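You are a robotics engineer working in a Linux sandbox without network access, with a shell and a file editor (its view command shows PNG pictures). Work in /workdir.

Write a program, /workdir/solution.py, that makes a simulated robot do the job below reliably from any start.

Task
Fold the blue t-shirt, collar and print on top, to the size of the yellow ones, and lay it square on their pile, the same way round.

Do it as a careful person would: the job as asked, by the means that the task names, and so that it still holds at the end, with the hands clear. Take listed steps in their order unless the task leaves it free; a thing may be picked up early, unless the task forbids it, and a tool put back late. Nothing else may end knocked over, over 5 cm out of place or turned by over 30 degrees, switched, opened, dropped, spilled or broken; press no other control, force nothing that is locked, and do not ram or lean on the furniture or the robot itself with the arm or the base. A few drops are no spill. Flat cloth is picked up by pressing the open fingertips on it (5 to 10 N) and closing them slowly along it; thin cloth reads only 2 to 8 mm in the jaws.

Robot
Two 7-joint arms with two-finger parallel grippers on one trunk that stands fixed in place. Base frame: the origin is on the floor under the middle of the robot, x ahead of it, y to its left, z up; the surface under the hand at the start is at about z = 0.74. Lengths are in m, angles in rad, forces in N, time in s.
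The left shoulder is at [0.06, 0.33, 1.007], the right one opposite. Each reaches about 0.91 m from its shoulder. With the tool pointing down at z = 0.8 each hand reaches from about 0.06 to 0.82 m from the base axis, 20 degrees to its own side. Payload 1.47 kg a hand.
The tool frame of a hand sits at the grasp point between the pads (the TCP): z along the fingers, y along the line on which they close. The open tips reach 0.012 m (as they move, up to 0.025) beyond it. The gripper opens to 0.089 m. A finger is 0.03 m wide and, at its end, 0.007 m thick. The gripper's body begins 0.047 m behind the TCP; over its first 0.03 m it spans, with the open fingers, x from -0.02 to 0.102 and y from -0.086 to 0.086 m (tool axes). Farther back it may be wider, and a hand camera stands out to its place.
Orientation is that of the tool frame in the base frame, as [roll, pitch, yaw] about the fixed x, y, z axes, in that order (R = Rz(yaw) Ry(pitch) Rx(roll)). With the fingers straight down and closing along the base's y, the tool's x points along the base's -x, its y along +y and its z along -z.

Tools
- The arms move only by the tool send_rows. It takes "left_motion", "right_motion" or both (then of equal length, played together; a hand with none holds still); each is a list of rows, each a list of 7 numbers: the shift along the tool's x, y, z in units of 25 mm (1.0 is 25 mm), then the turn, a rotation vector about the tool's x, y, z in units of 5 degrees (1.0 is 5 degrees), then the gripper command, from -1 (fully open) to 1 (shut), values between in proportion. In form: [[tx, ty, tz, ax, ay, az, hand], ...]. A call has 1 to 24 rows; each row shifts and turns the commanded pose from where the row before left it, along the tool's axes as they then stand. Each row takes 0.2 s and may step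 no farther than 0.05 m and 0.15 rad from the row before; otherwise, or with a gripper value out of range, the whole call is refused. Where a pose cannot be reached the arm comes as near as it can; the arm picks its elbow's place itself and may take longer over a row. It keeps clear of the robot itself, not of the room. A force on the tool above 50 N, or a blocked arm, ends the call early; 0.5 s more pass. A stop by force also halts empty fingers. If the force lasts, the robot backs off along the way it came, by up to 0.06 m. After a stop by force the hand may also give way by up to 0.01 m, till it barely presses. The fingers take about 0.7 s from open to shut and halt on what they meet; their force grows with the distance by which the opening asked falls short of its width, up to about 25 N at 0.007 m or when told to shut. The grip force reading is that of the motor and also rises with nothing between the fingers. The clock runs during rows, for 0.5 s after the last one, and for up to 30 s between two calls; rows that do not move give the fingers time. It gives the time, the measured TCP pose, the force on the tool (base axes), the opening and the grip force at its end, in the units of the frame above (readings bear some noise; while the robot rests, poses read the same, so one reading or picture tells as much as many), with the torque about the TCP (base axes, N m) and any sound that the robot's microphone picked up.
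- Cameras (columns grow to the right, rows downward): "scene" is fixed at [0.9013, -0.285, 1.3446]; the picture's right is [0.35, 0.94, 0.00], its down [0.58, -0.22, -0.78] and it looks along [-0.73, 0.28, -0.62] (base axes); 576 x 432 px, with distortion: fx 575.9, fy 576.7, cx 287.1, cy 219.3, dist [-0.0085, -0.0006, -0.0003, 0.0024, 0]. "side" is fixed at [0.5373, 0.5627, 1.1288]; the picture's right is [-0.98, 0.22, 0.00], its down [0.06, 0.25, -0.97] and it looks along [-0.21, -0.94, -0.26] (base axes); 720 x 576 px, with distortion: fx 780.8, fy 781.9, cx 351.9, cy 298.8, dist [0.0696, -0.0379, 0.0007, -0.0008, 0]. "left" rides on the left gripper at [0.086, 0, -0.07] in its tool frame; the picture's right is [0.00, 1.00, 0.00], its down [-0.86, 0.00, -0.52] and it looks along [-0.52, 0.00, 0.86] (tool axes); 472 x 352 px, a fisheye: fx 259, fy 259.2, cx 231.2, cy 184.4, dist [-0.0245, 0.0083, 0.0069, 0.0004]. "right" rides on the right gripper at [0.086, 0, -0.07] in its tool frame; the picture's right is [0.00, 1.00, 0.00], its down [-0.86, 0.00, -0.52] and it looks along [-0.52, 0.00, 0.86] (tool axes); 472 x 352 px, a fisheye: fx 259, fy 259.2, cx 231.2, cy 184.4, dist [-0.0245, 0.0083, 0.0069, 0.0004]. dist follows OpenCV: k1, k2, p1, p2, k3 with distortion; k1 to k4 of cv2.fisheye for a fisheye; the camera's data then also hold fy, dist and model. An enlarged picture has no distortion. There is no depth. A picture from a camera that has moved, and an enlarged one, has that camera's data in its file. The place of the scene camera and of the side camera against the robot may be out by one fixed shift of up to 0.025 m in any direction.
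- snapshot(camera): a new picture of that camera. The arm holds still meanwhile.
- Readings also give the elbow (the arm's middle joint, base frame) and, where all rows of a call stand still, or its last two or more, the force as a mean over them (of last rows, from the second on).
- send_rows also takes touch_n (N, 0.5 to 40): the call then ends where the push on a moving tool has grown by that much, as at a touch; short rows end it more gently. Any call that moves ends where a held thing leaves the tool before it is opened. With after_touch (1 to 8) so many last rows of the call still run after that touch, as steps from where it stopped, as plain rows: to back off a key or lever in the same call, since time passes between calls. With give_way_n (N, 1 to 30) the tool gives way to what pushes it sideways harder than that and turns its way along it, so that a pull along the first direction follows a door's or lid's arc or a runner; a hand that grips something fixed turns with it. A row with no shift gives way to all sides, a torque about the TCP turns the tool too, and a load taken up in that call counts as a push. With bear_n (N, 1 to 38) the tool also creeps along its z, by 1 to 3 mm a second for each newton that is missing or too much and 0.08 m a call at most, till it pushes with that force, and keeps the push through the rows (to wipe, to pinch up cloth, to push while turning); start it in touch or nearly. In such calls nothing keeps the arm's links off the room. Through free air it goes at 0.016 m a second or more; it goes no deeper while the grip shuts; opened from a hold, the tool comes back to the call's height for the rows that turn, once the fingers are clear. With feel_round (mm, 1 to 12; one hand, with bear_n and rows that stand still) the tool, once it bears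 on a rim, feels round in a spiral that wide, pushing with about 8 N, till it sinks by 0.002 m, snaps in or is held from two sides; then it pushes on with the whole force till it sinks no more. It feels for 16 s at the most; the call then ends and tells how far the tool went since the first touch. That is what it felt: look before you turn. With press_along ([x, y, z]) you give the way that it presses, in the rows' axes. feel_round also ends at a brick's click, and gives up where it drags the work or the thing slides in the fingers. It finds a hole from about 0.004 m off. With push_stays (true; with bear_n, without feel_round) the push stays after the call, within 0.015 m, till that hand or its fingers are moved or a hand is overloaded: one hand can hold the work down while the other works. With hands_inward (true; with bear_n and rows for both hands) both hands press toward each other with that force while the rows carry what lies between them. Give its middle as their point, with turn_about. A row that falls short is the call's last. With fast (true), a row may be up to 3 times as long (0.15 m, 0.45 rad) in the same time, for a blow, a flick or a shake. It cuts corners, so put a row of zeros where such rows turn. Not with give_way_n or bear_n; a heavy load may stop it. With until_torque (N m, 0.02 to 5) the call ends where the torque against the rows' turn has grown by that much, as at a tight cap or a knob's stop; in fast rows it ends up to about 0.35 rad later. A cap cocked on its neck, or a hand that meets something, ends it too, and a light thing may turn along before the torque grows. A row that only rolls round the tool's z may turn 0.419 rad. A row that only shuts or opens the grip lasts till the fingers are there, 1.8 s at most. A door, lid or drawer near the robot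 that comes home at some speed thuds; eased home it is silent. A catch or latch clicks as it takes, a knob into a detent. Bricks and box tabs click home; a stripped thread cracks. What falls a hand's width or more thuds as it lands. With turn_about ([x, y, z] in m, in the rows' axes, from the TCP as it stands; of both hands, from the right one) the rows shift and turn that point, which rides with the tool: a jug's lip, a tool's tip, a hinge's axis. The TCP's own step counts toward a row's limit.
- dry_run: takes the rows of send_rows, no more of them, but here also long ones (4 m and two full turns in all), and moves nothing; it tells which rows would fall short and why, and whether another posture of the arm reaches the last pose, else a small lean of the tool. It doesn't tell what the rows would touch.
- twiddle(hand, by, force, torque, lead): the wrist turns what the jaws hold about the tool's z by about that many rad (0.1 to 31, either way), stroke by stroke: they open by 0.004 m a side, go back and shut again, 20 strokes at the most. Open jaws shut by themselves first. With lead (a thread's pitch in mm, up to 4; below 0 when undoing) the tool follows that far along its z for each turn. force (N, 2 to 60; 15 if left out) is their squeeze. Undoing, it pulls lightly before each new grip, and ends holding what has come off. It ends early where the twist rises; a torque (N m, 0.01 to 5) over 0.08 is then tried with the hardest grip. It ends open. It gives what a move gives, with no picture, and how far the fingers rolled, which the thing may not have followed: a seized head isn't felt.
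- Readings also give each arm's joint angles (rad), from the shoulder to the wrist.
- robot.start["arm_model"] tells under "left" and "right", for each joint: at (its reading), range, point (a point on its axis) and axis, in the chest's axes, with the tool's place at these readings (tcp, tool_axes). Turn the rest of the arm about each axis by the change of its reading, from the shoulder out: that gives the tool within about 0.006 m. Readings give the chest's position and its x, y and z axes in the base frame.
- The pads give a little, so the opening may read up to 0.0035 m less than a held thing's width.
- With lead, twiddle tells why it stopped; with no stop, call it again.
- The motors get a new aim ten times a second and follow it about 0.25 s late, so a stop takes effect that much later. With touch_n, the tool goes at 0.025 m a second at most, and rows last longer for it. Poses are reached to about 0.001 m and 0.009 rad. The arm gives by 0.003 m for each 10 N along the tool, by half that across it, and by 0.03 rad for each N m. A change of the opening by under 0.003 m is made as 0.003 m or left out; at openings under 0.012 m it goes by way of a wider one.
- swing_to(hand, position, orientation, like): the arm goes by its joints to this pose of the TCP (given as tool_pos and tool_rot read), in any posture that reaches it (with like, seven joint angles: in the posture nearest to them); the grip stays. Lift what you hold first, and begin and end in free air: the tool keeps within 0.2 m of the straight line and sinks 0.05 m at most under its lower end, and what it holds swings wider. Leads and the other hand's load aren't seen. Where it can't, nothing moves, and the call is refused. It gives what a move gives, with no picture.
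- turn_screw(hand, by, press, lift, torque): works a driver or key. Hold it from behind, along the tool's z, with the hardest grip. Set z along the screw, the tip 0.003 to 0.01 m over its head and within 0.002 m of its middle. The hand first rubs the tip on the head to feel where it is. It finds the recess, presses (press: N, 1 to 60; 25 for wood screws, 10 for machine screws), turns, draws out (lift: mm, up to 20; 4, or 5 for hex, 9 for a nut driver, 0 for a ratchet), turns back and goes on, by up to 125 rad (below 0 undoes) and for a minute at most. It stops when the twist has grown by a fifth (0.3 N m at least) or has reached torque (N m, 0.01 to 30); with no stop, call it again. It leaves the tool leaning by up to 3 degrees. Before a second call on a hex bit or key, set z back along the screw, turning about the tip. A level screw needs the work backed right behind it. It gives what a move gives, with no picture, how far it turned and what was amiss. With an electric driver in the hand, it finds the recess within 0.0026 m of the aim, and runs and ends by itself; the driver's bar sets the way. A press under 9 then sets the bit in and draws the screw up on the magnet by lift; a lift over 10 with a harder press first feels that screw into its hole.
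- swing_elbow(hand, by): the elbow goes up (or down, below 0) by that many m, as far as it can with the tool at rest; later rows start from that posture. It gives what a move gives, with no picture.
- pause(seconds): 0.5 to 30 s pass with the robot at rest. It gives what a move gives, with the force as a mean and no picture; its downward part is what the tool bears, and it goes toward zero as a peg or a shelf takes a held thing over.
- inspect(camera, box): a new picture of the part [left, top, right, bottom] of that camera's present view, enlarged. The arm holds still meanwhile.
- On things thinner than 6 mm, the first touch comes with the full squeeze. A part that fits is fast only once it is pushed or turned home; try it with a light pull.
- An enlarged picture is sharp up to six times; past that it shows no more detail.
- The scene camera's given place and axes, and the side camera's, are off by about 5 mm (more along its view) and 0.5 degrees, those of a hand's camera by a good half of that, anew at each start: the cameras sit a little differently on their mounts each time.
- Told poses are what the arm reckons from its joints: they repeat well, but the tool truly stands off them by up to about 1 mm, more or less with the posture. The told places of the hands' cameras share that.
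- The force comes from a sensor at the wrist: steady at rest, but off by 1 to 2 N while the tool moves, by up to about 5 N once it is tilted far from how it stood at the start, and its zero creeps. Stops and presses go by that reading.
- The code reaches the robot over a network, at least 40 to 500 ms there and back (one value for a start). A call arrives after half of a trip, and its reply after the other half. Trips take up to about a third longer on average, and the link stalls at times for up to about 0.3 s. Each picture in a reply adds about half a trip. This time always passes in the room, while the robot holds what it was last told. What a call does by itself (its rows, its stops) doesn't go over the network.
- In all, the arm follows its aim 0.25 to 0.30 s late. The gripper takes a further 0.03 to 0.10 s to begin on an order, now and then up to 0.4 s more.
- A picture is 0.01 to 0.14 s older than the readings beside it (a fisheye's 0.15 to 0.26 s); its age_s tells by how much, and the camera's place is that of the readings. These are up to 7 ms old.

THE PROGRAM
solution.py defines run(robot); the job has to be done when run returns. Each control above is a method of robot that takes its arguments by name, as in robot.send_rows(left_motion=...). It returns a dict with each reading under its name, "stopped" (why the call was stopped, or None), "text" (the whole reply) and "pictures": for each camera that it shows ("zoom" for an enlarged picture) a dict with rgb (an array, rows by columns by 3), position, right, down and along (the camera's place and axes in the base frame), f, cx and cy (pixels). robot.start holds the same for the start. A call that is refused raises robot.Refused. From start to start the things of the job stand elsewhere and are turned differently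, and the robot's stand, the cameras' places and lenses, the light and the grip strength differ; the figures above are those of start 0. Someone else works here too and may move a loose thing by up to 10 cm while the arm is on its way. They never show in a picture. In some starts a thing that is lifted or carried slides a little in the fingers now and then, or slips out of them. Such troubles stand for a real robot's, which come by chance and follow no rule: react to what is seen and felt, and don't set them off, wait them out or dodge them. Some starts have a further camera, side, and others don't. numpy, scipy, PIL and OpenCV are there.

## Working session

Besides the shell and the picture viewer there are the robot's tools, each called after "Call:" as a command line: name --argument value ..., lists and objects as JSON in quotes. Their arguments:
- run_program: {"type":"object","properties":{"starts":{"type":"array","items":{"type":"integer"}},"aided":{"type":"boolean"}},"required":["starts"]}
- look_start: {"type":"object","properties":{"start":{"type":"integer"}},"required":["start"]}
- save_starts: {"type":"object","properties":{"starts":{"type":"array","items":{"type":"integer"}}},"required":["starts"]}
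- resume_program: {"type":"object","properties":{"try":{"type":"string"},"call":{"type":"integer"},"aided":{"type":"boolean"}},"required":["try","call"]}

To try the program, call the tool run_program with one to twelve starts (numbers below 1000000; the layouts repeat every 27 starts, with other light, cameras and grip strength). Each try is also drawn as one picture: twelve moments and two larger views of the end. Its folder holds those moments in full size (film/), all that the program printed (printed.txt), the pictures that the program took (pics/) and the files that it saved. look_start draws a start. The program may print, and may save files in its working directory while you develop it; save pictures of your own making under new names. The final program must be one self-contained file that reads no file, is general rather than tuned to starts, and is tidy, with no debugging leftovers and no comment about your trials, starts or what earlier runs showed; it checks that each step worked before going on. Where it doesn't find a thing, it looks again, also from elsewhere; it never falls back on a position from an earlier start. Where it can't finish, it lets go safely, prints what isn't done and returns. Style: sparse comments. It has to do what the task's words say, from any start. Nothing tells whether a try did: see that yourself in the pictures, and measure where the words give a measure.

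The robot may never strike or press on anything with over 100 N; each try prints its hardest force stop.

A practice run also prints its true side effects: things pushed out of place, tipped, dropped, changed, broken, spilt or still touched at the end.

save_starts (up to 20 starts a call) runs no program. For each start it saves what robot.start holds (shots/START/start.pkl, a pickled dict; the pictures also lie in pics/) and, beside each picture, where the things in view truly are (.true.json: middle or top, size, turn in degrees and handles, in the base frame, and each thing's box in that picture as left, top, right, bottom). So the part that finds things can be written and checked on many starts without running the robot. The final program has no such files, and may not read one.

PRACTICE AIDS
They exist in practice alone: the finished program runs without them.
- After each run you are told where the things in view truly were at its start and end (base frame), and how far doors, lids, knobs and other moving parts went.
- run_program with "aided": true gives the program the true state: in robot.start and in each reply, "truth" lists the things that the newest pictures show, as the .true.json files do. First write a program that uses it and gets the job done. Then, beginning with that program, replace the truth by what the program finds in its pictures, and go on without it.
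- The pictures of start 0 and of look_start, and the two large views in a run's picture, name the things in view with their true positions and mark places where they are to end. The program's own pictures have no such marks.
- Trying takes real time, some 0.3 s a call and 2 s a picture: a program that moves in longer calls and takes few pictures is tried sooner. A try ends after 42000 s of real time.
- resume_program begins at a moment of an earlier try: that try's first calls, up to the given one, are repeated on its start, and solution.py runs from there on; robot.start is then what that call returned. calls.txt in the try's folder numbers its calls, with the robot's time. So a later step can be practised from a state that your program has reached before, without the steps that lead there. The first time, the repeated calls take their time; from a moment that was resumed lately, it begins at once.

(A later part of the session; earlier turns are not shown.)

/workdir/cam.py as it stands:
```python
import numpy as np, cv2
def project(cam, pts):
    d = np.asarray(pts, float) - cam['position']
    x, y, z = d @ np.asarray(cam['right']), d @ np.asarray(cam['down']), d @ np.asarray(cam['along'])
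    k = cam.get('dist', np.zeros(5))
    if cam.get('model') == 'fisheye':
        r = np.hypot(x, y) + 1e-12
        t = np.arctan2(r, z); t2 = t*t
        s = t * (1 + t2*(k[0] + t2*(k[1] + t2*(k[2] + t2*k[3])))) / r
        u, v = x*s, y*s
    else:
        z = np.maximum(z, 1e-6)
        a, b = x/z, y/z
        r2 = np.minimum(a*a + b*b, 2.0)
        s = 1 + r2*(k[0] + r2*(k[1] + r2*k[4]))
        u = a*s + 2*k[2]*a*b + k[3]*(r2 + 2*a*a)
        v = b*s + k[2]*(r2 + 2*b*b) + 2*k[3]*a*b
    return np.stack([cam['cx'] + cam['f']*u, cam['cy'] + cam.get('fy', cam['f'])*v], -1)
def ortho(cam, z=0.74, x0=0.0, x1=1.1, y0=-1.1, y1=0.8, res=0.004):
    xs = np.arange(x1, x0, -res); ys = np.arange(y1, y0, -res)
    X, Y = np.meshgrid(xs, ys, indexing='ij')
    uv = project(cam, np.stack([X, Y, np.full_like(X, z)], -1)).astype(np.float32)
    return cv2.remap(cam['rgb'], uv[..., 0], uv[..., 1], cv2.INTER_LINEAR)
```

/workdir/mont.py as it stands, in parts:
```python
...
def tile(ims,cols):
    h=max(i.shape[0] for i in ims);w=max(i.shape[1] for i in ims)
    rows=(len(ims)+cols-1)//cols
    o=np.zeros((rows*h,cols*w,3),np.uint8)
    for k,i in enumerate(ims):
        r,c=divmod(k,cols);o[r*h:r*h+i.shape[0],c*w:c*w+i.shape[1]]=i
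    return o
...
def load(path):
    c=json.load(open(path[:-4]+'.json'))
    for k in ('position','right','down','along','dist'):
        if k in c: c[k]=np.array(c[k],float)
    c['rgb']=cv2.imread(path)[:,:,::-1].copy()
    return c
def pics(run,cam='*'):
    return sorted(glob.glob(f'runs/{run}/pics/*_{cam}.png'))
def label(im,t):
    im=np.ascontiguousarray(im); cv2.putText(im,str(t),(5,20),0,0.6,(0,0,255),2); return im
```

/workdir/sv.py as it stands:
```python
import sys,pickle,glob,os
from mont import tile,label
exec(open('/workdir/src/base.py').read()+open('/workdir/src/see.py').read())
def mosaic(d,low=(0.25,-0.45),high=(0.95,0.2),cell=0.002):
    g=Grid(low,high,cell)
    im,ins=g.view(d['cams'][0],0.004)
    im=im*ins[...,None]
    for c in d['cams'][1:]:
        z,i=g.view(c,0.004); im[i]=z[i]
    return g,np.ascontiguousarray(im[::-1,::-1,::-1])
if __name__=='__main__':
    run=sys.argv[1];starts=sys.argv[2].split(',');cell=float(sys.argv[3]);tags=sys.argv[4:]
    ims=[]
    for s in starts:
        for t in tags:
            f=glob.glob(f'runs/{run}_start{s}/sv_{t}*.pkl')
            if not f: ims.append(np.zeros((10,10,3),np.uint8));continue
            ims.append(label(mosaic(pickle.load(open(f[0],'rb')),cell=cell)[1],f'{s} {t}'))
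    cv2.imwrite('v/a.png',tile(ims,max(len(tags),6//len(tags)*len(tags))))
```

```bash
cd /workdir; cat svc.py; cat fake4.py; cat fake.py; ls runs/008_start0
```

```text
# centred mosaics: svc.py RUN starts cell halfx halfy dx cols tags
from sv import *
run=sys.argv[1];starts=sys.argv[2].split(',');cell,hx,hy,dx=map(float,sys.argv[3:7]);cols=int(sys.argv[7]);tags=sys.argv[8:]
ims=[]
for s in starts:
    for t in tags:
        for f in sorted(glob.glob(f'runs/{run}_start{s}/sv_{t}*.pkl')) or [None]:
            if not f: ims.append(np.zeros((10,10,3),np.uint8));continue
            d=pickle.load(open(f,'rb'))
            G=Grid((0.15,-0.6),(1.0,0.7),0.004);rgb,ins=G.view(d['cams'][0],0.004);p=G.points(biggest(is_blue(rgb)&ins))
            c=(p.min(0)+p.max(0))/2+[dx,0] if len(p) else np.array([.5,0])
            ims.append(label(mosaic(d,c-[hx,hy],c+[hx,hy],cell)[1],f'{s} {os.path.basename(f)[3:-4]}'))
cv2.imwrite('v/a.png',tile(ims,cols))
from fake import *
os.makedirs('/tmp/f',exist_ok=True);os.chdir('/tmp/f')
g={};exec(open('/workdir/solution.py').read(),g)
old=g['survey']
def sv(a,xy,tag,hand='right',height=0):
    t,pts,cam=old(a,xy,tag,hand)
    x,y=xy
    G=g['GRID']
    rect=lambda x0,x1,w:G.points(G.fill(np.array([[x0,y-w],[x1,y-w],[x1,y+w],[x0,y+w]])))
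    if tag=='1lay': pts=rect(x-.14,x+.13,.155)
    if tag[0] in '34':
        t=dict(neck=[x-.22,y,0])
        pts=np.vstack([rect(x-.23,x+.2,.1),rect(x-.12,x-.08,.21)]) if tag[0]=='3' else rect(x-.23,x+.2,.092)
    if tag=='5half': pts=rect(x-.11,x+.1,.092)
    return t,pts,cam
g['survey']=sv
g['run'](Fake(int(sys.argv[1])))
import pickle,json,sys,numpy as np,os
from scipy.spatial.transform import Rotation as Ro
class Fake:
    class Refused(Exception): pass
    def __init__(s,n):
        s.start=pickle.load(open(f'/workdir/shots/{n}/start.pkl','rb'))
        s.start['truth']=json.load(open(f'/workdir/shots/{n}/pics/000_left.true.json'))['things']
        s.st=dict(s.start)
    def send_rows(s,**k):
        st=s.st=dict(s.st)
        for h in('left','right'):
            rows=k.get(h+'_motion')
            if not rows: continue
            assert len(rows)<=24
            p=np.array(st[h+'_tool_pos']);R=Ro.from_euler('xyz',st[h+'_tool_rot']).as_matrix();q=list(st[h+'_joint angles'])
            for r in rows:
                r=np.array(r);m=3 if k.get('fast') else 1
                assert np.linalg.norm(r[:3])*.025<=0.05*m and np.linalg.norm(r[3:6])*np.radians(5)<=0.15*m and abs(r[6])<=1,(r,)
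                p=p+R@r[:3]*.025;R=R@Ro.from_rotvec(r[3:6]*np.radians(5)).as_matrix();q[6]+=r[5]*np.radians(5)*(-1 if h=='left' else 1)
            st[h+'_tool_pos']=list(p);st[h+'_tool_rot']=list(Ro.from_matrix(R).as_euler('xyz'));st[h+'_joint angles']=q
            st[h+'_width']=max(0.004,(1-r[6])*0.089/2)
        st['clock']+=0.5+0.2*len(k.get('left_motion') or k.get('right_motion'))
        return st
    def pause(s,**k): return s.st
    def dry_run(s,**k): return dict(text='')
    def snapshot(s,camera): return dict(pictures=s.start['pictures'],truth=s.start['truth'])
    def inspect(s,camera,box): return dict(pictures={'zoom':s.start['pictures'][camera]},truth=s.start['truth'])
if __name__=='__main__':
    os.makedirs('/tmp/f',exist_ok=True);os.chdir('/tmp/f')
    g={};exec(open('/workdir/solution.py').read(),g);g['run'](Fake(int(sys.argv[1])))
calls.txt
film
film.png
log.txt
pics
printed.txt
solution.py
sv_0heap.pkl
sv_1lay.pkl
sv_3heml.pkl
sv_3hemr.pkl
sv_4sides.pkl
sv_5half.pkl
sv_6pile.pkl
```

```bash
cd /workdir; cat sv.py mont.py; for s in 0 6 8 12 14 1 21; do echo == $s; grep -E "SURVEY (4sides|5half|6pile)" runs/008_start$s/log.txt | cut -c1-900; done; cat runs/008_start0/printed.txt; tail -5 runs/008_start0/calls.txt
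```

```text
import sys,pickle,glob,os
from mont import tile,label
exec(open('/workdir/src/base.py').read()+open('/workdir/src/see.py').read())
def mosaic(d,low=(0.25,-0.45),high=(0.95,0.2),cell=0.002):
    g=Grid(low,high,cell)
    im,ins=g.view(d['cams'][0],0.004)
    im=im*ins[...,None]
    for c in d['cams'][1:]:
        z,i=g.view(c,0.004); im[i]=z[i]
    return g,np.ascontiguousarray(im[::-1,::-1,::-1])
if __name__=='__main__':
    run=sys.argv[1];starts=sys.argv[2].split(',');cell=float(sys.argv[3]);tags=sys.argv[4:]
    ims=[]
    for s in starts:
        for t in tags:
            f=glob.glob(f'runs/{run}_start{s}/sv_{t}*.pkl')
            if not f: ims.append(np.zeros((10,10,3),np.uint8));continue
            ims.append(label(mosaic(pickle.load(open(f[0],'rb')),cell=cell)[1],f'{s} {t}'))
    cv2.imwrite('v/a.png',tile(ims,max(len(tags),6//len(tags)*len(tags))))
import pickle,sys,json,numpy as np,cv2
def tile(ims,cols):
    h=max(i.shape[0] for i in ims);w=max(i.shape[1] for i in ims)
    rows=(len(ims)+cols-1)//cols
    o=np.zeros((rows*h,cols*w,3),np.uint8)
    for k,i in enumerate(ims):
        r,c=divmod(k,cols);o[r*h:r*h+i.shape[0],c*w:c*w+i.shape[1]]=i
    return o
import glob,os
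from cam import *
def load(path):
    c=json.load(open(path[:-4]+'.json'))
    for k in ('position','right','down','along','dist'):
        if k in c: c[k]=np.array(c[k],float)
    c['rgb']=cv2.imread(path)[:,:,::-1].copy()
    return c
def pics(run,cam='*'):
    return sorted(glob.glob(f'runs/{run}/pics/*_{cam}.png'))
def label(im,t):
    im=np.ascontiguousarray(im); cv2.putText(im,str(t),(5,20),0,0.6,(0,0,255),2); return im
== 0
SURVEY 4sides {'name': 'blue t-shirt', 'centre': [0.531, -0.212, 0.75], 'corners': [[0.349, -0.141, 0.75], [0.332, -0.289, 0.749], [0.768, -0.263, 0.744], [0.752, -0.123, 0.746]], 'top_z': 0.776, 'own_corners': [[0.729, -0.195, 0.749], [0.725, -0.21, 0.756], [0.422, -0.187, 0.749], [0.424, -0.265, 0.757]], 'lies_open': 0.48, 'neck': [0.334, -0.235, 0.742]}
SURVEY 5half {'name': 'blue t-shirt', 'centre': [0.638, -0.194, 0.755], 'corners': [[0.555, -0.112, 0.761], [0.551, -0.285, 0.765], [0.756, -0.267, 0.745], [0.726, -0.098, 0.746]], 'top_z': 0.788, 'own_corners': [[0.719, -0.197, 0.749], [0.714, -0.206, 0.745], [0.651, -0.162, 0.77], [0.683, -0.22, 0.751]], 'lies_open': 0.26, 'neck': [0.745, -0.193, 0.752]}
SURVEY 6pile {'name': 'blue t-shirt', 'centre': [0.469, 0.176, 0.795], 'corners': [[0.354, 0.123, 0.795], [0.551, 0.056, 0.793], [0.582, 0.242, 0.795], [0.409, 0.287, 0.806]], 'top_z': 0.821, 'own_corners': [[0.564, 0.157, 0.788], [0.554, 0.112, 0.796], [0.503, 0.178, 0.802], [0.493, 0.148, 0.786]], 'lies_open': 0.28, 'neck': [0.57, 0.135, 0.789]}
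== 6
SURVEY 4sides {'name': 'blue t-shirt', 'centre': [0.525, -0.165, 0.75], 'corners': [[0.343, -0.097, 0.752], [0.341, -0.256, 0.746], [0.761, -0.211, 0.75], [0.753, -0.086, 0.747]], 'top_z': 0.784, 'own_corners': [[0.724, -0.142, 0.751], [0.727, -0.176, 0.755], [0.416, -0.13, 0.747], [0.43, -0.194, 0.76]], 'lies_open': 0.48, 'neck': [0.327, -0.18, 0.742]}
SURVEY 5half {'name': 'blue t-shirt', 'centre': [0.634, -0.158, 0.755], 'corners': [[0.534, -0.076, 0.753], [0.551, -0.262, 0.753], [0.748, -0.236, 0.751], [0.717, -0.059, 0.757]], 'top_z': 0.783, 'own_corners': [[0.711, -0.141, 0.746], [0.712, -0.167, 0.746], [0.649, -0.12, 0.768], [0.652, -0.123, 0.755]], 'lies_open': 0.27, 'neck': [0.745, -0.158, 0.752]}
SURVEY 6pile {'name': 'blue t-shirt', 'centre': [0.404, 0.236, 0.794], 'corners': [[0.286, 0.183, 0.792], [0.476, 0.109, 0.794], [0.539, 0.265, 0.784], [0.355, 0.354, 0.791]], 'top_z': 0.814, 'own_corners': [[0.496, 0.211, 0.795], [0.488, 0.174, 0.797], [0.437, 0.256, 0.805], [0.442, 0.252, 0.793]], 'lies_open': 0.28, 'neck': [0.498, 0.188, 0.796]}
== 8
SURVEY 4sides {'name': 'blue t-shirt', 'centre': [0.53, -0.096, 0.749], 'corners': [[0.347, -0.012, 0.742], [0.348, -0.175, 0.75], [0.766, -0.141, 0.756], [0.763, -0.027, 0.755]], 'top_z': 0.775, 'own_corners': [[0.731, -0.094, 0.745], [0.733, -0.106, 0.752], [0.422, -0.061, 0.747], [0.417, -0.153, 0.757]], 'lies_open': 0.46, 'neck': [0.336, -0.099, 0.743]}
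SURVEY 5half {'name': 'blue t-shirt', 'centre': [0.648, -0.09, 0.755], 'corners': [[0.552, -0.008, 0.755], [0.552, -0.173, 0.761], [0.737, -0.183, 0.76], [0.748, -0.005, 0.759]], 'top_z': 0.782, 'own_corners': [[0.724, -0.092, 0.745], [0.722, -0.102, 0.746], [0.67, -0.054, 0.762], [0.685, -0.126, 0.755]], 'lies_open': 0.25, 'neck': [0.754, -0.092, 0.75]}
SURVEY 6pile {'name': 'blue t-shirt', 'centre': [0.471, 0.288, 0.798], 'corners': [[0.36, 0.338, 0.796], [0.4, 0.189, 0.802], [0.585, 0.221, 0.788], [0.542, 0.403, 0.791]], 'top_z': 0.823, 'own_corners': [[0.554, 0.323, 0.79], [0.543, 0.3, 0.797], [0.491, 0.332, 0.811], [0.524, 0.271, 0.793]], 'lies_open': 0.24, 'neck': [0.571, 0.311, 0.789]}
== 12
SURVEY 4sides {'name': 'blue t-shirt', 'centre': [0.536, -0.195, 0.749], 'corners': [[0.349, -0.127, 0.746], [0.355, -0.279, 0.751], [0.77, -0.254, 0.757], [0.764, -0.113, 0.749]], 'top_z': 0.776, 'own_corners': [[0.741, -0.178, 0.758], [0.739, -0.212, 0.754], [0.437, -0.154, 0.747], [0.423, -0.24, 0.752]], 'lies_open': 0.49, 'neck': [0.34, -0.204, 0.742]}
SURVEY 5half {'name': 'blue t-shirt', 'centre': [0.65, -0.192, 0.753], 'corners': [[0.551, -0.108, 0.756], [0.558, -0.295, 0.758], [0.762, -0.262, 0.743], [0.74, -0.096, 0.752]], 'top_z': 0.789, 'own_corners': [[0.732, -0.18, 0.751], [0.732, -0.215, 0.746], [0.655, -0.163, 0.76], [0.684, -0.203, 0.752]], 'lies_open': 0.28, 'neck': [0.763, -0.185, 0.759]}
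SURVEY 6pile {'name': 'blue t-shirt', 'centre': [0.432, 0.206, 0.794], 'corners': [[0.311, 0.146, 0.796], [0.498, 0.084, 0.787], [0.549, 0.278, 0.773], [0.381, 0.326, 0.794]], 'top_z': 0.815, 'own_corners': [[0.517, 0.196, 0.789], [0.504, 0.126, 0.79], [0.467, 0.204, 0.799], [0.475, 0.192, 0.787]], 'lies_open': 0.29, 'neck': [0.534, 0.173, 0.783]}
== 14
SURVEY 4sides {'name': 'blue t-shirt', 'centre': [0.582, -0.142, 0.75], 'corners': [[0.399, -0.082, 0.747], [0.383, -0.22, 0.742], [0.821, -0.181, 0.757], [0.808, -0.059, 0.755]], 'top_z': 0.779, 'own_corners': [[0.776, -0.136, 0.753], [0.785, -0.145, 0.753], [0.476, -0.11, 0.751], [0.471, -0.19, 0.752]], 'lies_open': 0.46, 'neck': [0.384, -0.167, 0.742]}
SURVEY 5half {'name': 'blue t-shirt', 'centre': [0.687, -0.126, 0.756], 'corners': [[0.596, -0.045, 0.752], [0.6, -0.214, 0.769], [0.811, -0.197, 0.754], [0.795, -0.056, 0.755]], 'top_z': 0.792, 'own_corners': [[0.772, -0.132, 0.754], [0.774, -0.145, 0.746], [0.695, -0.085, 0.769], [0.722, -0.143, 0.751]], 'lies_open': 0.26, 'neck': [0.747, -0.135, 0.764]}
SURVEY 6pile {'name': 'blue t-shirt', 'centre': [0.471, 0.232, 0.795], 'corners': [[0.367, 0.297, 0.802], [0.402, 0.132, 0.806], [0.608, 0.174, 0.786], [0.578, 0.324, 0.787]], 'top_z': 0.819, 'own_corners': [[0.572, 0.246, 0.789], [0.587, 0.228, 0.789], [0.467, 0.271, 0.802], [0.509, 0.222, 0.794]], 'lies_open': 0.27, 'neck': [0.565, 0.245, 0.792]}
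== 1
SURVEY 4sides {'name': 'blue t-shirt', 'centre': [0.584, -0.121, 0.749], 'corners': [[0.402, -0.044, 0.744], [0.383, -0.193, 0.742], [0.82, -0.161, 0.744], [0.808, -0.024, 0.75]], 'top_z': 0.771, 'own_corners': [[0.778, -0.095, 0.756], [0.773, -0.13, 0.753], [0.483, -0.091, 0.755], [0.472, -0.165, 0.754]], 'lies_open': 0.5, 'neck': [0.387, -0.141, 0.742]}
SURVEY 5half {'name': 'blue t-shirt', 'centre': [0.693, -0.109, 0.755], 'corners': [[0.604, -0.022, 0.748], [0.601, -0.202, 0.768], [0.809, -0.171, 0.747], [0.797, -0.023, 0.748]], 'top_z': 0.783, 'own_corners': [[0.772, -0.09, 0.756], [0.764, -0.129, 0.748], [0.69, -0.074, 0.766], [0.741, -0.136, 0.751]], 'lies_open': 0.26, 'neck': [0.8, -0.105, 0.746]}
SURVEY 6pile {'name': 'blue t-shirt', 'centre': [0.616, 0.268, 0.797], 'corners': [[0.512, 0.338, 0.792], [0.541, 0.167, 0.794], [0.749, 0.23, 0.793], [0.722, 0.361, 0.783]], 'top_z': 0.824, 'own_corners': [[0.716, 0.299, 0.803], [0.732, 0.257, 0.787], [0.606, 0.3, 0.805], [0.67, 0.255, 0.791]], 'lies_open': 0.26, 'neck': [0.715, 0.281, 0.805]}
== 21
SURVEY 4sides {'name': 'blue t-shirt', 'centre': [0.533, -0.04, 0.748], 'corners': [[0.35, 0.047, 0.755], [0.354, -0.131, 0.75], [0.768, -0.088, 0.743], [0.759, 0.051, 0.749]], 'top_z': 0.776, 'own_corners': [[0.745, 0.002, 0.753], [0.736, -0.053, 0.753], [0.43, -0.015, 0.747], [0.432, -0.088, 0.753]], 'lies_open': 0.5, 'neck': [0.333, -0.046, 0.744]}
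SURVEY 5half {'name': 'blue t-shirt', 'centre': [0.638, -0.036, 0.753], 'corners': [[0.545, 0.057, 0.758], [0.553, -0.137, 0.751], [0.755, -0.095, 0.753], [0.75, 0.052, 0.746]], 'top_z': 0.783, 'own_corners': [[0.736, 0.003, 0.751], [0.727, -0.048, 0.745], [0.633, -0.023, 0.763], [0.66, -0.044, 0.755]], 'lies_open': 0.28, 'neck': [0.745, -0.023, 0.758]}
SURVEY 6pile {'name': 'blue t-shirt', 'centre': [0.556, 0.379, 0.8], 'corners': [[0.453, 0.318, 0.794], [0.658, 0.3, 0.789], [0.657, 0.459, 0.792], [0.5, 0.457, 0.804]], 'top_z': 0.826, 'own_corners': [[0.665, 0.356, 0.803], [0.654, 0.338, 0.793], [0.552, 0.397, 0.815], [0.571, 0.358, 0.802]], 'lies_open': 0.25, 'neck': [0.655, 0.362, 0.812]}
98 182.2 s inspect
99 182.4 s inspect
100 182.5 s inspect
101 182.6 s snapshot
102 182.7 s snapshot
```

```bash
cd /workdir; python3 -c "
import pickle,json
d=pickle.load(open('runs/008_start0/sv_6pile.pkl','rb'))
print(json.dumps(d['truth'],indent=0)[:3000].replace('\n',' '))
"; cut -c1-170 runs/008_start0/log.txt | head -120
```

```text
[ { "name": "blue t-shirt", "centre": [ 0.469, 0.176, 0.795 ], "corners": [ [ 0.354, 0.123, 0.795 ], [ 0.551, 0.056, 0.793 ], [ 0.582, 0.242, 0.795 ], [ 0.409, 0.287, 0.806 ] ], "top_z": 0.821, "own_corners": [ [ 0.564, 0.157, 0.788 ], [ 0.554, 0.112, 0.796 ], [ 0.503, 0.178, 0.802 ], [ 0.493, 0.148, 0.786 ] ], "lies_open": 0.28, "neck": [ 0.57, 0.135, 0.789 ] }, { "name": "folded yellow t-shirt", "centre": [ 0.468, 0.174, 0.771 ], "size": [ 0.189, 0.229, 0.021 ], "yaw": -106.0, "tilt": 0, "foot_top_z": [ 0.761, 0.782 ] }, { "name": "folded yellow t-shirt", "centre": [ 0.477, 0.175, 0.75 ], "size": [ 0.189, 0.229, 0.021 ], "yaw": -109.0, "tilt": 0, "foot_top_z": [ 0.738, 0.762 ] } ]
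  1 send_[24] t=5.4 real=4 L 0.332 0.454 1.172 w0.0887 F[-0.1, 0.1, -0.1] | R 0.486 -0.102 1.181 w0.0887 F[0.0, 0.1, 0.0] 
  2 send_[1] t=6.2 real=1 L 0.330 0.469 1.175 w0.0887 F[0.1, -0.1, -0.1] | R 0.491 -0.095 1.184 w0.0887 F[0.4, -0.4, 0.3] 
  3 pause[0] t=7.3 real=1 L 0.330 0.469 1.175 w0.0887 F[0.1, -0.1, 0.0] | R 0.491 -0.095 1.184 w0.0887 F[0.0, -0.2, 0.6] 
SURVEY 0heap {'name': 'blue t-shirt', 'centre': [0.548, -0.095, 0.772], 'corners': [[0.446, -0.046, 0.744], [0.597, -0.213, 0.748], [0.648, -0.138, 0.742], [0.476, 0.003,
variant 0 (0.006, 2, 0, 0.006, 1) edge 0.25164899497524706 yc -0.20901815703309523
  9 send_[19] t=13.1 real=4 L 0.497 0.074 0.945 w0.0403 F[0.0, 0.2, 0.0] | R 0.594 -0.286 0.945 w0.0400 F[0.0, 0.1, -0.1] 
 10 send_[6] t=15.0 real=20 L 0.496 -0.026 0.771 w0.0403 F[0.3, -0.3, 1.2] | R 0.595 -0.187 0.769 w0.0400 F[-0.1, 0.4, 0.5] 
 11 send_[6] t=17.8 real=107 L 0.497 -0.027 0.770 w0.0068 F[0.2, -0.4, 6.6] | R 0.597 -0.186 0.768 w0.0052 F[0.8, 0.9, 6.5] 
PINCH {'left': (array([ 0.497, -0.025]), 2.21, array([0., 0.]), 0.0068), 'right': (array([ 0.594, -0.187]), -4.24, array([0., 0.]), 0.0052)} gap 0.017
 12 send_[12] t=21.6 real=136 L 0.422 -0.032 1.141 w0.0065 F[0.3, -0.4, -0.3] | R 0.421 -0.390 1.141 w0.0052 F[0.1, 0.8, -0.1] 
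 13 send_[21] t=23.7 real=72 L 0.422 -0.006 1.141 w0.0065 F[0.0, -3.3, -0.4] | R 0.421 -0.417 1.141 w0.0052 F[0.1, 3.2, 0.0] ["stopped in row 8 (left hand): the force on 
 14 send_[17] t=27.7 real=124 L 0.651 -0.005 0.778 w0.0065 F[0.2, -2.5, 1.0] | R 0.651 -0.412 0.777 w0.0052 F[-0.5, 2.5, 0.0] 
 15 send_[7] t=30.5 real=45 L 0.651 -0.003 0.896 w0.0403 F[-0.1, -0.3, 0.0] | R 0.651 -0.413 0.896 w0.0396 F[0.3, 0.0, 0.3] 
 16 send_[15] t=34.9 real=3 L 0.329 0.468 1.177 w0.0403 F[0.0, -0.1, -0.1] | R 0.472 -0.209 1.184 w0.0884 F[0.1, 0.3, -0.2] 
 17 pause[0] t=35.9 real=1 L 0.329 0.468 1.176 w0.0403 F[0.2, -0.1, -0.2] | R 0.472 -0.209 1.184 w0.0884 F[0.1, 0.1, -0.3] 
SURVEY 1lay {'name': 'blue t-shirt', 'centre': [0.581, -0.175, 0.747], 'corners': [[0.386, -0.035, 0.742], [0.414, -0.343, 0.752], [0.675, -0.396, 0.752], [0.648, 0.032, 
 23 send_[21] t=42.1 real=4 L 0.393 0.067 0.943 w0.0344 F[0.0, 0.1, -0.1] | R 0.419 -0.431 0.947 w0.0340 F[-0.1, 0.4, 0.1] 
 24 send_[6] t=44.7 real=20 L 0.394 -0.035 0.770 w0.0344 F[0.0, -0.3, -0.1] | R 0.420 -0.330 0.770 w0.0340 F[0.0, 0.1, 0.4] 
 25 send_[6] t=47.6 real=55 L 0.395 -0.037 0.767 w0.0020 F[1.6, -1.2, 6.5] | R 0.422 -0.329 0.766 w0.0029 F[0.6, 1.8, 7.0] 
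PINCH {'left': (array([ 0.394, -0.035]), np.float64(0.87), array([0., 0.]), 0.002), 'right': (array([ 0.419, -0.33 ]), np.float64(-0.7), array([0., 0.]), 0.0029)} gap 0.1
 26 send_[13] t=51.7 real=80 L 0.498 -0.066 1.238 w0.0020 F[0.3, -0.3, -0.4] | R 0.500 -0.350 1.241 w0.0029 F[-0.1, 0.6, 0.1] 
 27 send_[21] t=53.6 real=35 L 0.498 -0.044 1.238 w0.0020 F[0.0, -2.5, -0.5] | R 0.500 -0.372 1.241 w0.0029 F[-0.1, 2.7, -0.1] ["stopped in row 7 (right hand): the force 
span 0.3177627198611229
 28 send_[10] t=56.4 real=47 L 0.272 -0.050 1.226 w0.0020 F[0.1, -1.8, -0.4] | R 0.272 -0.369 1.224 w0.0029 F[0.3, 2.2, 0.1] 
 29 send_[18] t=60.6 real=85 L 0.714 -0.048 0.778 w0.0020 F[0.1, -2.3, -0.4] | R 0.722 -0.370 0.779 w0.0029 F[0.1, 2.1, -0.4] 
 30 send_[12] t=63.6 real=70 L 0.715 -0.047 0.778 w0.0020 F[0.1, 0.1, -0.2] | R 0.721 -0.236 0.784 w0.0029 F[-0.5, 0.0, 0.7] 
 31 send_[7] t=65.7 real=39 L 0.715 -0.047 0.778 w0.0020 F[0.1, -0.3, -0.1] | R 0.734 -0.224 0.905 w0.0347 F[-0.4, -0.2, 0.2] 
 32 send_[12] t=68.7 real=57 L 0.715 -0.047 0.778 w0.0020 F[-0.2, -0.1, 0.1] | R 0.330 -0.470 1.173 w0.0347 F[0.0, 0.0, -0.1] 
 33 send_[16] t=72.5 real=75 L 0.711 -0.174 0.779 w0.0020 F[0.0, -0.2, 0.6] | R 0.330 -0.470 1.173 w0.0347 F[0.0, -0.2, -0.1] 
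 34 send_[7] t=75.3 real=32 L 0.723 -0.185 0.896 w0.0353 F[0.3, 0.0, -0.2] | R 0.330 -0.470 1.173 w0.0347 F[0.1, -0.1, 0.2] 
 35 send_[19] t=80.5 real=4 L 0.331 0.470 1.174 w0.0353 F[0.1, -0.1, 0.0] | R 0.468 -0.209 1.184 w0.0887 F[0.1, 0.0, -0.1] 
 36 pause[0] t=81.5 real=1 L 0.331 0.470 1.174 w0.0353 F[0.1, -0.1, 0.0] | R 0.469 -0.209 1.184 w0.0887 F[0.1, -0.1, -0.1] 
SURVEY 3hemr {'name': 'blue t-shirt', 'centre': [0.532, -0.215, 0.747], 'corners': [[0.324, -0.185, 0.742], [0.431, -0.415, 0.754], [0.768, -0.263, 0.744], [0.453, 0.003,
 42 send_[10] t=85.5 real=2 L 0.330 0.471 1.176 w0.0353 F[0.1, 0.0, 0.0] | R 0.436 -0.402 0.947 w0.0320 F[0.0, 0.2, 0.0] 
 43 send_[5] t=87.2 real=14 L 0.330 0.471 1.176 w0.0353 F[0.1, 0.1, 0.0] | R 0.434 -0.403 0.770 w0.0320 F[0.2, 0.0, 0.4] 
 44 send_[6] t=94.2 real=139 L 0.330 0.471 1.176 w0.0353 F[0.3, 0.0, -0.1] | R 0.436 -0.402 0.768 w0.0068 F[0.5, 1.3, 7.0] 
PINCH {'right': (array([ 0.436, -0.403]), -3.05, array([0., 0.]), 0.0068)} gap 0.437
 45 send_[12] t=98.1 real=82 L 0.330 0.471 1.176 w0.0353 F[0.2, 0.0, -0.1] | R 0.420 -0.185 0.779 w0.0036 F[0.2, 0.0, 0.9] 
 46 send_[7] t=100.1 real=35 L 0.330 0.470 1.175 w0.0353 F[0.3, 0.1, 0.1] | R 0.418 -0.155 0.898 w0.0320 F[-0.1, 0.1, 0.2] 
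 47 send_[7] t=102.9 real=2 L 0.330 0.470 1.175 w0.0353 F[0.0, 0.0, 0.0] | R 0.471 -0.225 1.184 w0.0887 F[-0.3, 0.3, -0.1] 
 48 pause[0] t=104.0 real=1 L 0.330 0.470 1.175 w0.0353 F[0.0, -0.1, -0.1] | R 0.471 -0.225 1.184 w0.0887 F[0.0, 0.2, -0.2] 
SURVEY 3heml {'name': 'blue t-shirt', 'centre': [0.532, -0.189, 0.748], 'corners': [[0.44, 0.003, 0.756], [0.333, -0.291, 0.75], [0.768, -0.263, 0.744], [0.753, -0.123, 0
 54 send_[15] t=108.9 real=3 L 0.442 0.007 0.943 w0.0324 F[0.1, 0.0, 0.0] | R 0.331 -0.469 1.176 w0.0887 F[-0.5, 0.0, 0.2] 
 55 send_[5] t=111.3 real=22 L 0.441 0.004 0.770 w0.0324 F[0.6, -0.2, 0.4] | R 0.331 -0.469 1.176 w0.0887 F[-0.4, 0.0, -0.3] 
 56 send_[6] t=113.7 real=53 L 0.442 0.001 0.767 w0.0023 F[0.2, -1.4, 6.0] | R 0.331 -0.469 1.176 w0.0887 F[-0.4, 0.1, -0.3] 
PINCH {'left': (array([0.442, 0.005]), 3.23, array([0., 0.]), 0.0023)} gap 0.330
 57 send_[16] t=118.3 real=93 L 0.430 -0.267 0.778 w0.0023 F[0.3, 0.3, 0.3] | R 0.331 -0.469 1.176 w0.0887 F[-0.4, 0.1, 0.2] 
 58 send_[7] t=121.0 real=33 L 0.430 -0.293 0.896 w0.0320 F[0.2, -0.1, 0.0] | R 0.331 -0.469 1.176 w0.0887 F[-0.2, 0.2, 0.0] 
 59 send_[18] t=126.0 real=3 L 0.329 0.469 1.175 w0.0320 F[0.3, 0.1, -0.3] | R 0.469 -0.230 1.183 w0.0887 F[-0.5, 0.3, 0.1] 
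 60 pause[0] t=127.1 real=1 L 0.329 0.469 1.175 w0.0320 F[0.2, 0.0, 0.0] | R 0.469 -0.230 1.183 w0.0887 F[-0.2, 0.2, 0.1] 
SURVEY 4sides {'name': 'blue t-shirt', 'centre': [0.531, -0.212, 0.75], 'corners': [[0.349, -0.141, 0.75], [0.332, -0.289, 0.749], [0.768, -0.263, 0.744], [0.752, -0.123,
 66 send_[15] t=132.1 real=3 L 0.358 -0.037 0.945 w0.0452 F[0.2, 0.4, -0.2] | R 0.347 -0.385 0.945 w0.0445 F[-0.1, -0.2, 0.0] 
 67 send_[6] t=134.6 real=23 L 0.358 -0.138 0.775 w0.0452 F[0.2, 0.0, -0.1] | R 0.346 -0.286 0.774 w0.0445 F[-0.3, 0.0, 0.1] 
 68 send_[6] t=141.6 real=189 L 0.361 -0.142 0.769 w0.0040 F[1.5, -0.3, 6.8] | R 0.348 -0.285 0.769 w0.0043 F[0.5, 0.4, 6.5] 
PINCH {'left': (array([ 0.359, -0.143]), np.float64(4.46), array([ 0.02, -0.22]), 0.004), 'right': (array([ 0.347, -0.281]), np.float64(-4.27), array([-0.02,  0.22]), 0.0
 69 send_[16] t=145.6 real=78 L 0.693 -0.103 0.784 w0.0040 F[0.0, 0.0, -0.1] | R 0.684 -0.254 0.788 w0.0036 F[-0.1, 0.4, 0.4] 
 70 send_[7] t=148.3 real=45 L 0.722 -0.098 0.903 w0.0448 F[0.2, 0.3, 0.0] | R 0.714 -0.251 0.909 w0.0448 F[0.2, -0.1, 0.0] 
 71 send_[17] t=153.1 real=4 L 0.331 0.471 1.173 w0.0448 F[0.0, 0.3, -0.1] | R 0.569 -0.218 1.183 w0.0887 F[-0.3, 0.3, -0.2] 
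 72 pause[0] t=154.2 real=1 L 0.331 0.471 1.172 w0.0448 F[0.1, 0.2, 0.0] | R 0.569 -0.218 1.183 w0.0887 F[-0.7, 0.3, 0.1] 
SURVEY 5half {'name': 'blue t-shirt', 'centre': [0.638, -0.194, 0.755], 'corners': [[0.555, -0.112, 0.761], [0.551, -0.285, 0.765], [0.756, -0.267, 0.745], [0.726, -0.098
 80 send_[16] t=160.2 real=3 L 0.556 -0.028 0.947 w0.0508 F[0.2, 0.2, 0.0] | R 0.555 -0.377 0.948 w0.0497 F[-0.2, -0.1, 0.1] 
 81 send_[6] t=162.0 real=13 L 0.557 -0.129 0.775 w0.0508 F[0.0, 0.1, 0.8] | R 0.558 -0.275 0.776 w0.0497 F[-0.1, -0.1, 1.6] 
 82 send_[6] t=164.9 real=85 L 0.560 -0.132 0.773 w0.0076 F[0.3, 1.0, 7.1] | R 0.559 -0.274 0.774 w0.0076 F[-0.5, -0.2, 7.7] 
PINCH {'left': (array([ 0.558, -0.134]), np.float64(4.81), array([ 0.02, -0.22]), 0.0076), 'right': (array([ 0.556, -0.271]), np.float64(-4.62), array([-0.02,  0.22]), 0.
 86 send_[24] t=170.7 real=162 L 0.639 0.174 1.058 w0.0072 F[-0.6, -0.6, -0.7] | R 0.589 0.037 1.060 w0.0072 F[0.0, 0.0, 0.1] 
 87 send_[1] t=171.7 real=26 L 0.636 0.202 1.058 w0.0072 F[0.0, -0.4, -0.6] | R 0.580 0.066 1.060 w0.0072 F[0.5, 1.0, -0.2] 
 90 send_[17] t=175.1 real=93 L 0.458 0.254 0.884 w0.0072 F[-0.1, -1.1, 0.1] | R 0.415 0.111 0.897 w0.0072 F[0.3, 1.2, -0.4] ['right hand out of reach, approached as far 
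 93 send_[7] t=177.5 real=35 L 0.444 0.258 1.005 w0.0504 F[0.5, 0.0, 0.0] | R 0.401 0.115 1.016 w0.0500 F[-0.9, 0.1, 0.0] 
 94 send_[14] t=180.9 real=2 L 0.412 0.174 1.184 w0.0884 F[0.2, 0.2, 0.1] | R 0.332 -0.470 1.176 w0.0500 F[0.1, 0.5, -0.3] 
 95 pause[0] t=181.9 real=1 L 0.412 0.174 1.184 w0.0884 F[0.3, 0.0, -0.1] | R 0.332 -0.470 1.176 w0.0500 F[-0.2, 0.1, 0.0] 
SURVEY 6pile {'name': 'blue t-shirt', 'centre': [0.469, 0.176, 0.795], 'corners': [[0.354, 0.123, 0.795], [0.551, 0.056, 0.793], [0.582, 0.242, 0.795], [0.409, 0.287, 0.8
```

```bash
cd /workdir; python3 svc.py 008 0,6,8,12 0.0008 0.16 0.16 0 4 5half 6pile; ls runs/008_start6/pics | tail -12; ls runs/008_start6/film
```

```text
121_zoom.json
121_zoom.png
122_zoom.json
122_zoom.png
123_zoom.json
123_zoom.png
124_zoom.json
124_zoom.png
125_scene.json
125_scene.png
126_side.json
126_side.png
00_0s.png
01_18s.png
02_29s.png
03_51s.png
04_70s.png
05_90s.png
06_101s.png
07_125s.png
08_152s.png
09_165s.png
10_174s.png
11_188s.png
```

View /workdir/v/a.png

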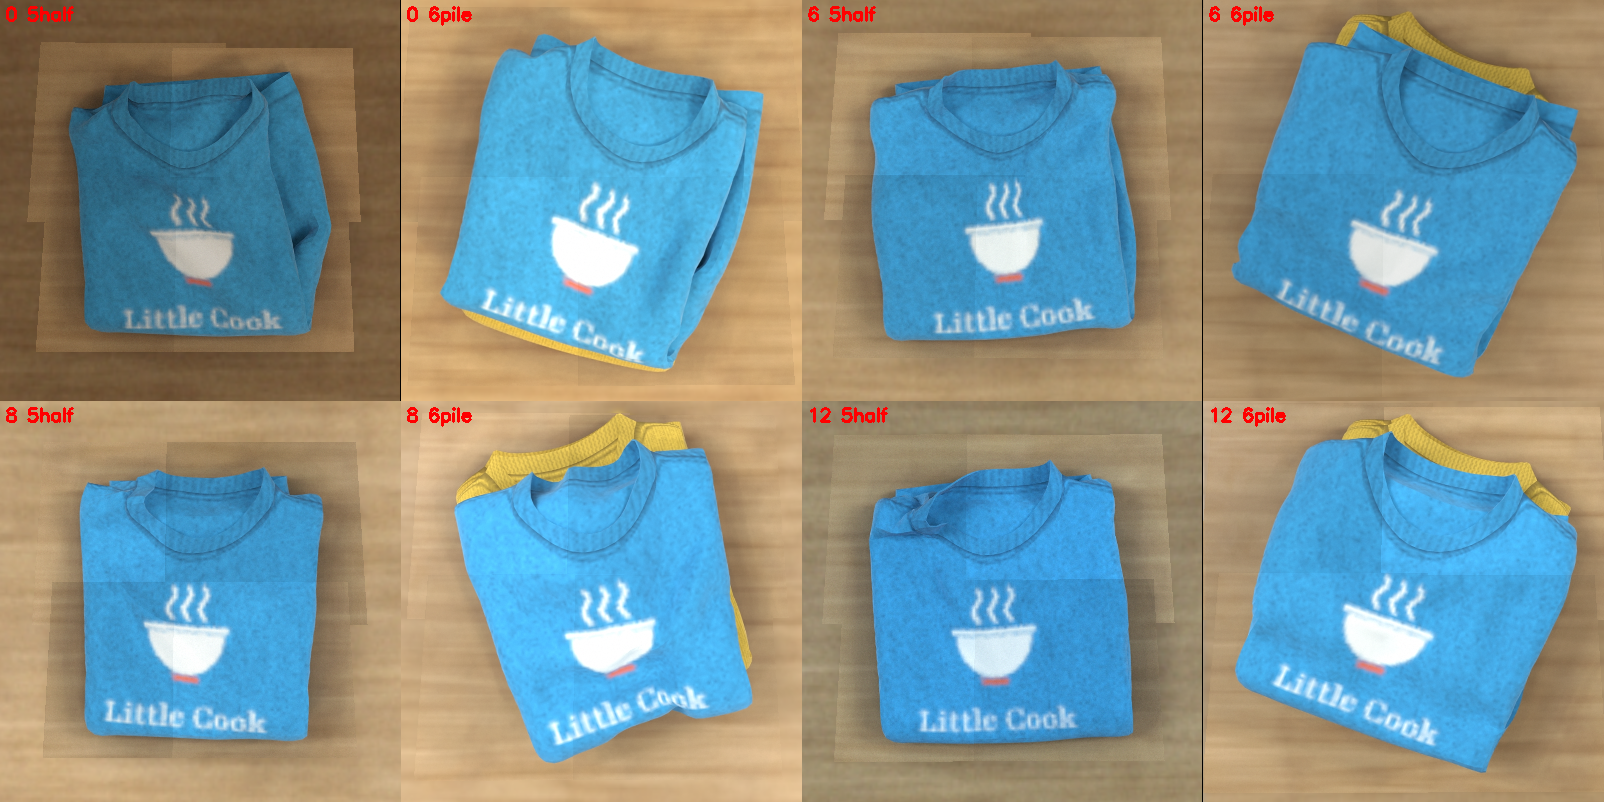

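```bash
cd /workdir; python3 -c "
from mont import *
ims=[]
for s in (0,6,8,12):
    for cam in ('scene','side'):
        p=pics(f'008_start{s}',cam)
        if p:
            im=cv2.imread(p[-1]); ims.append(label(cv2.resize(im,(720,540)),f'{s} {cam}'))
cv2.imwrite('v/a.png',tile(ims,3))
"
```

```text
(no output)
```

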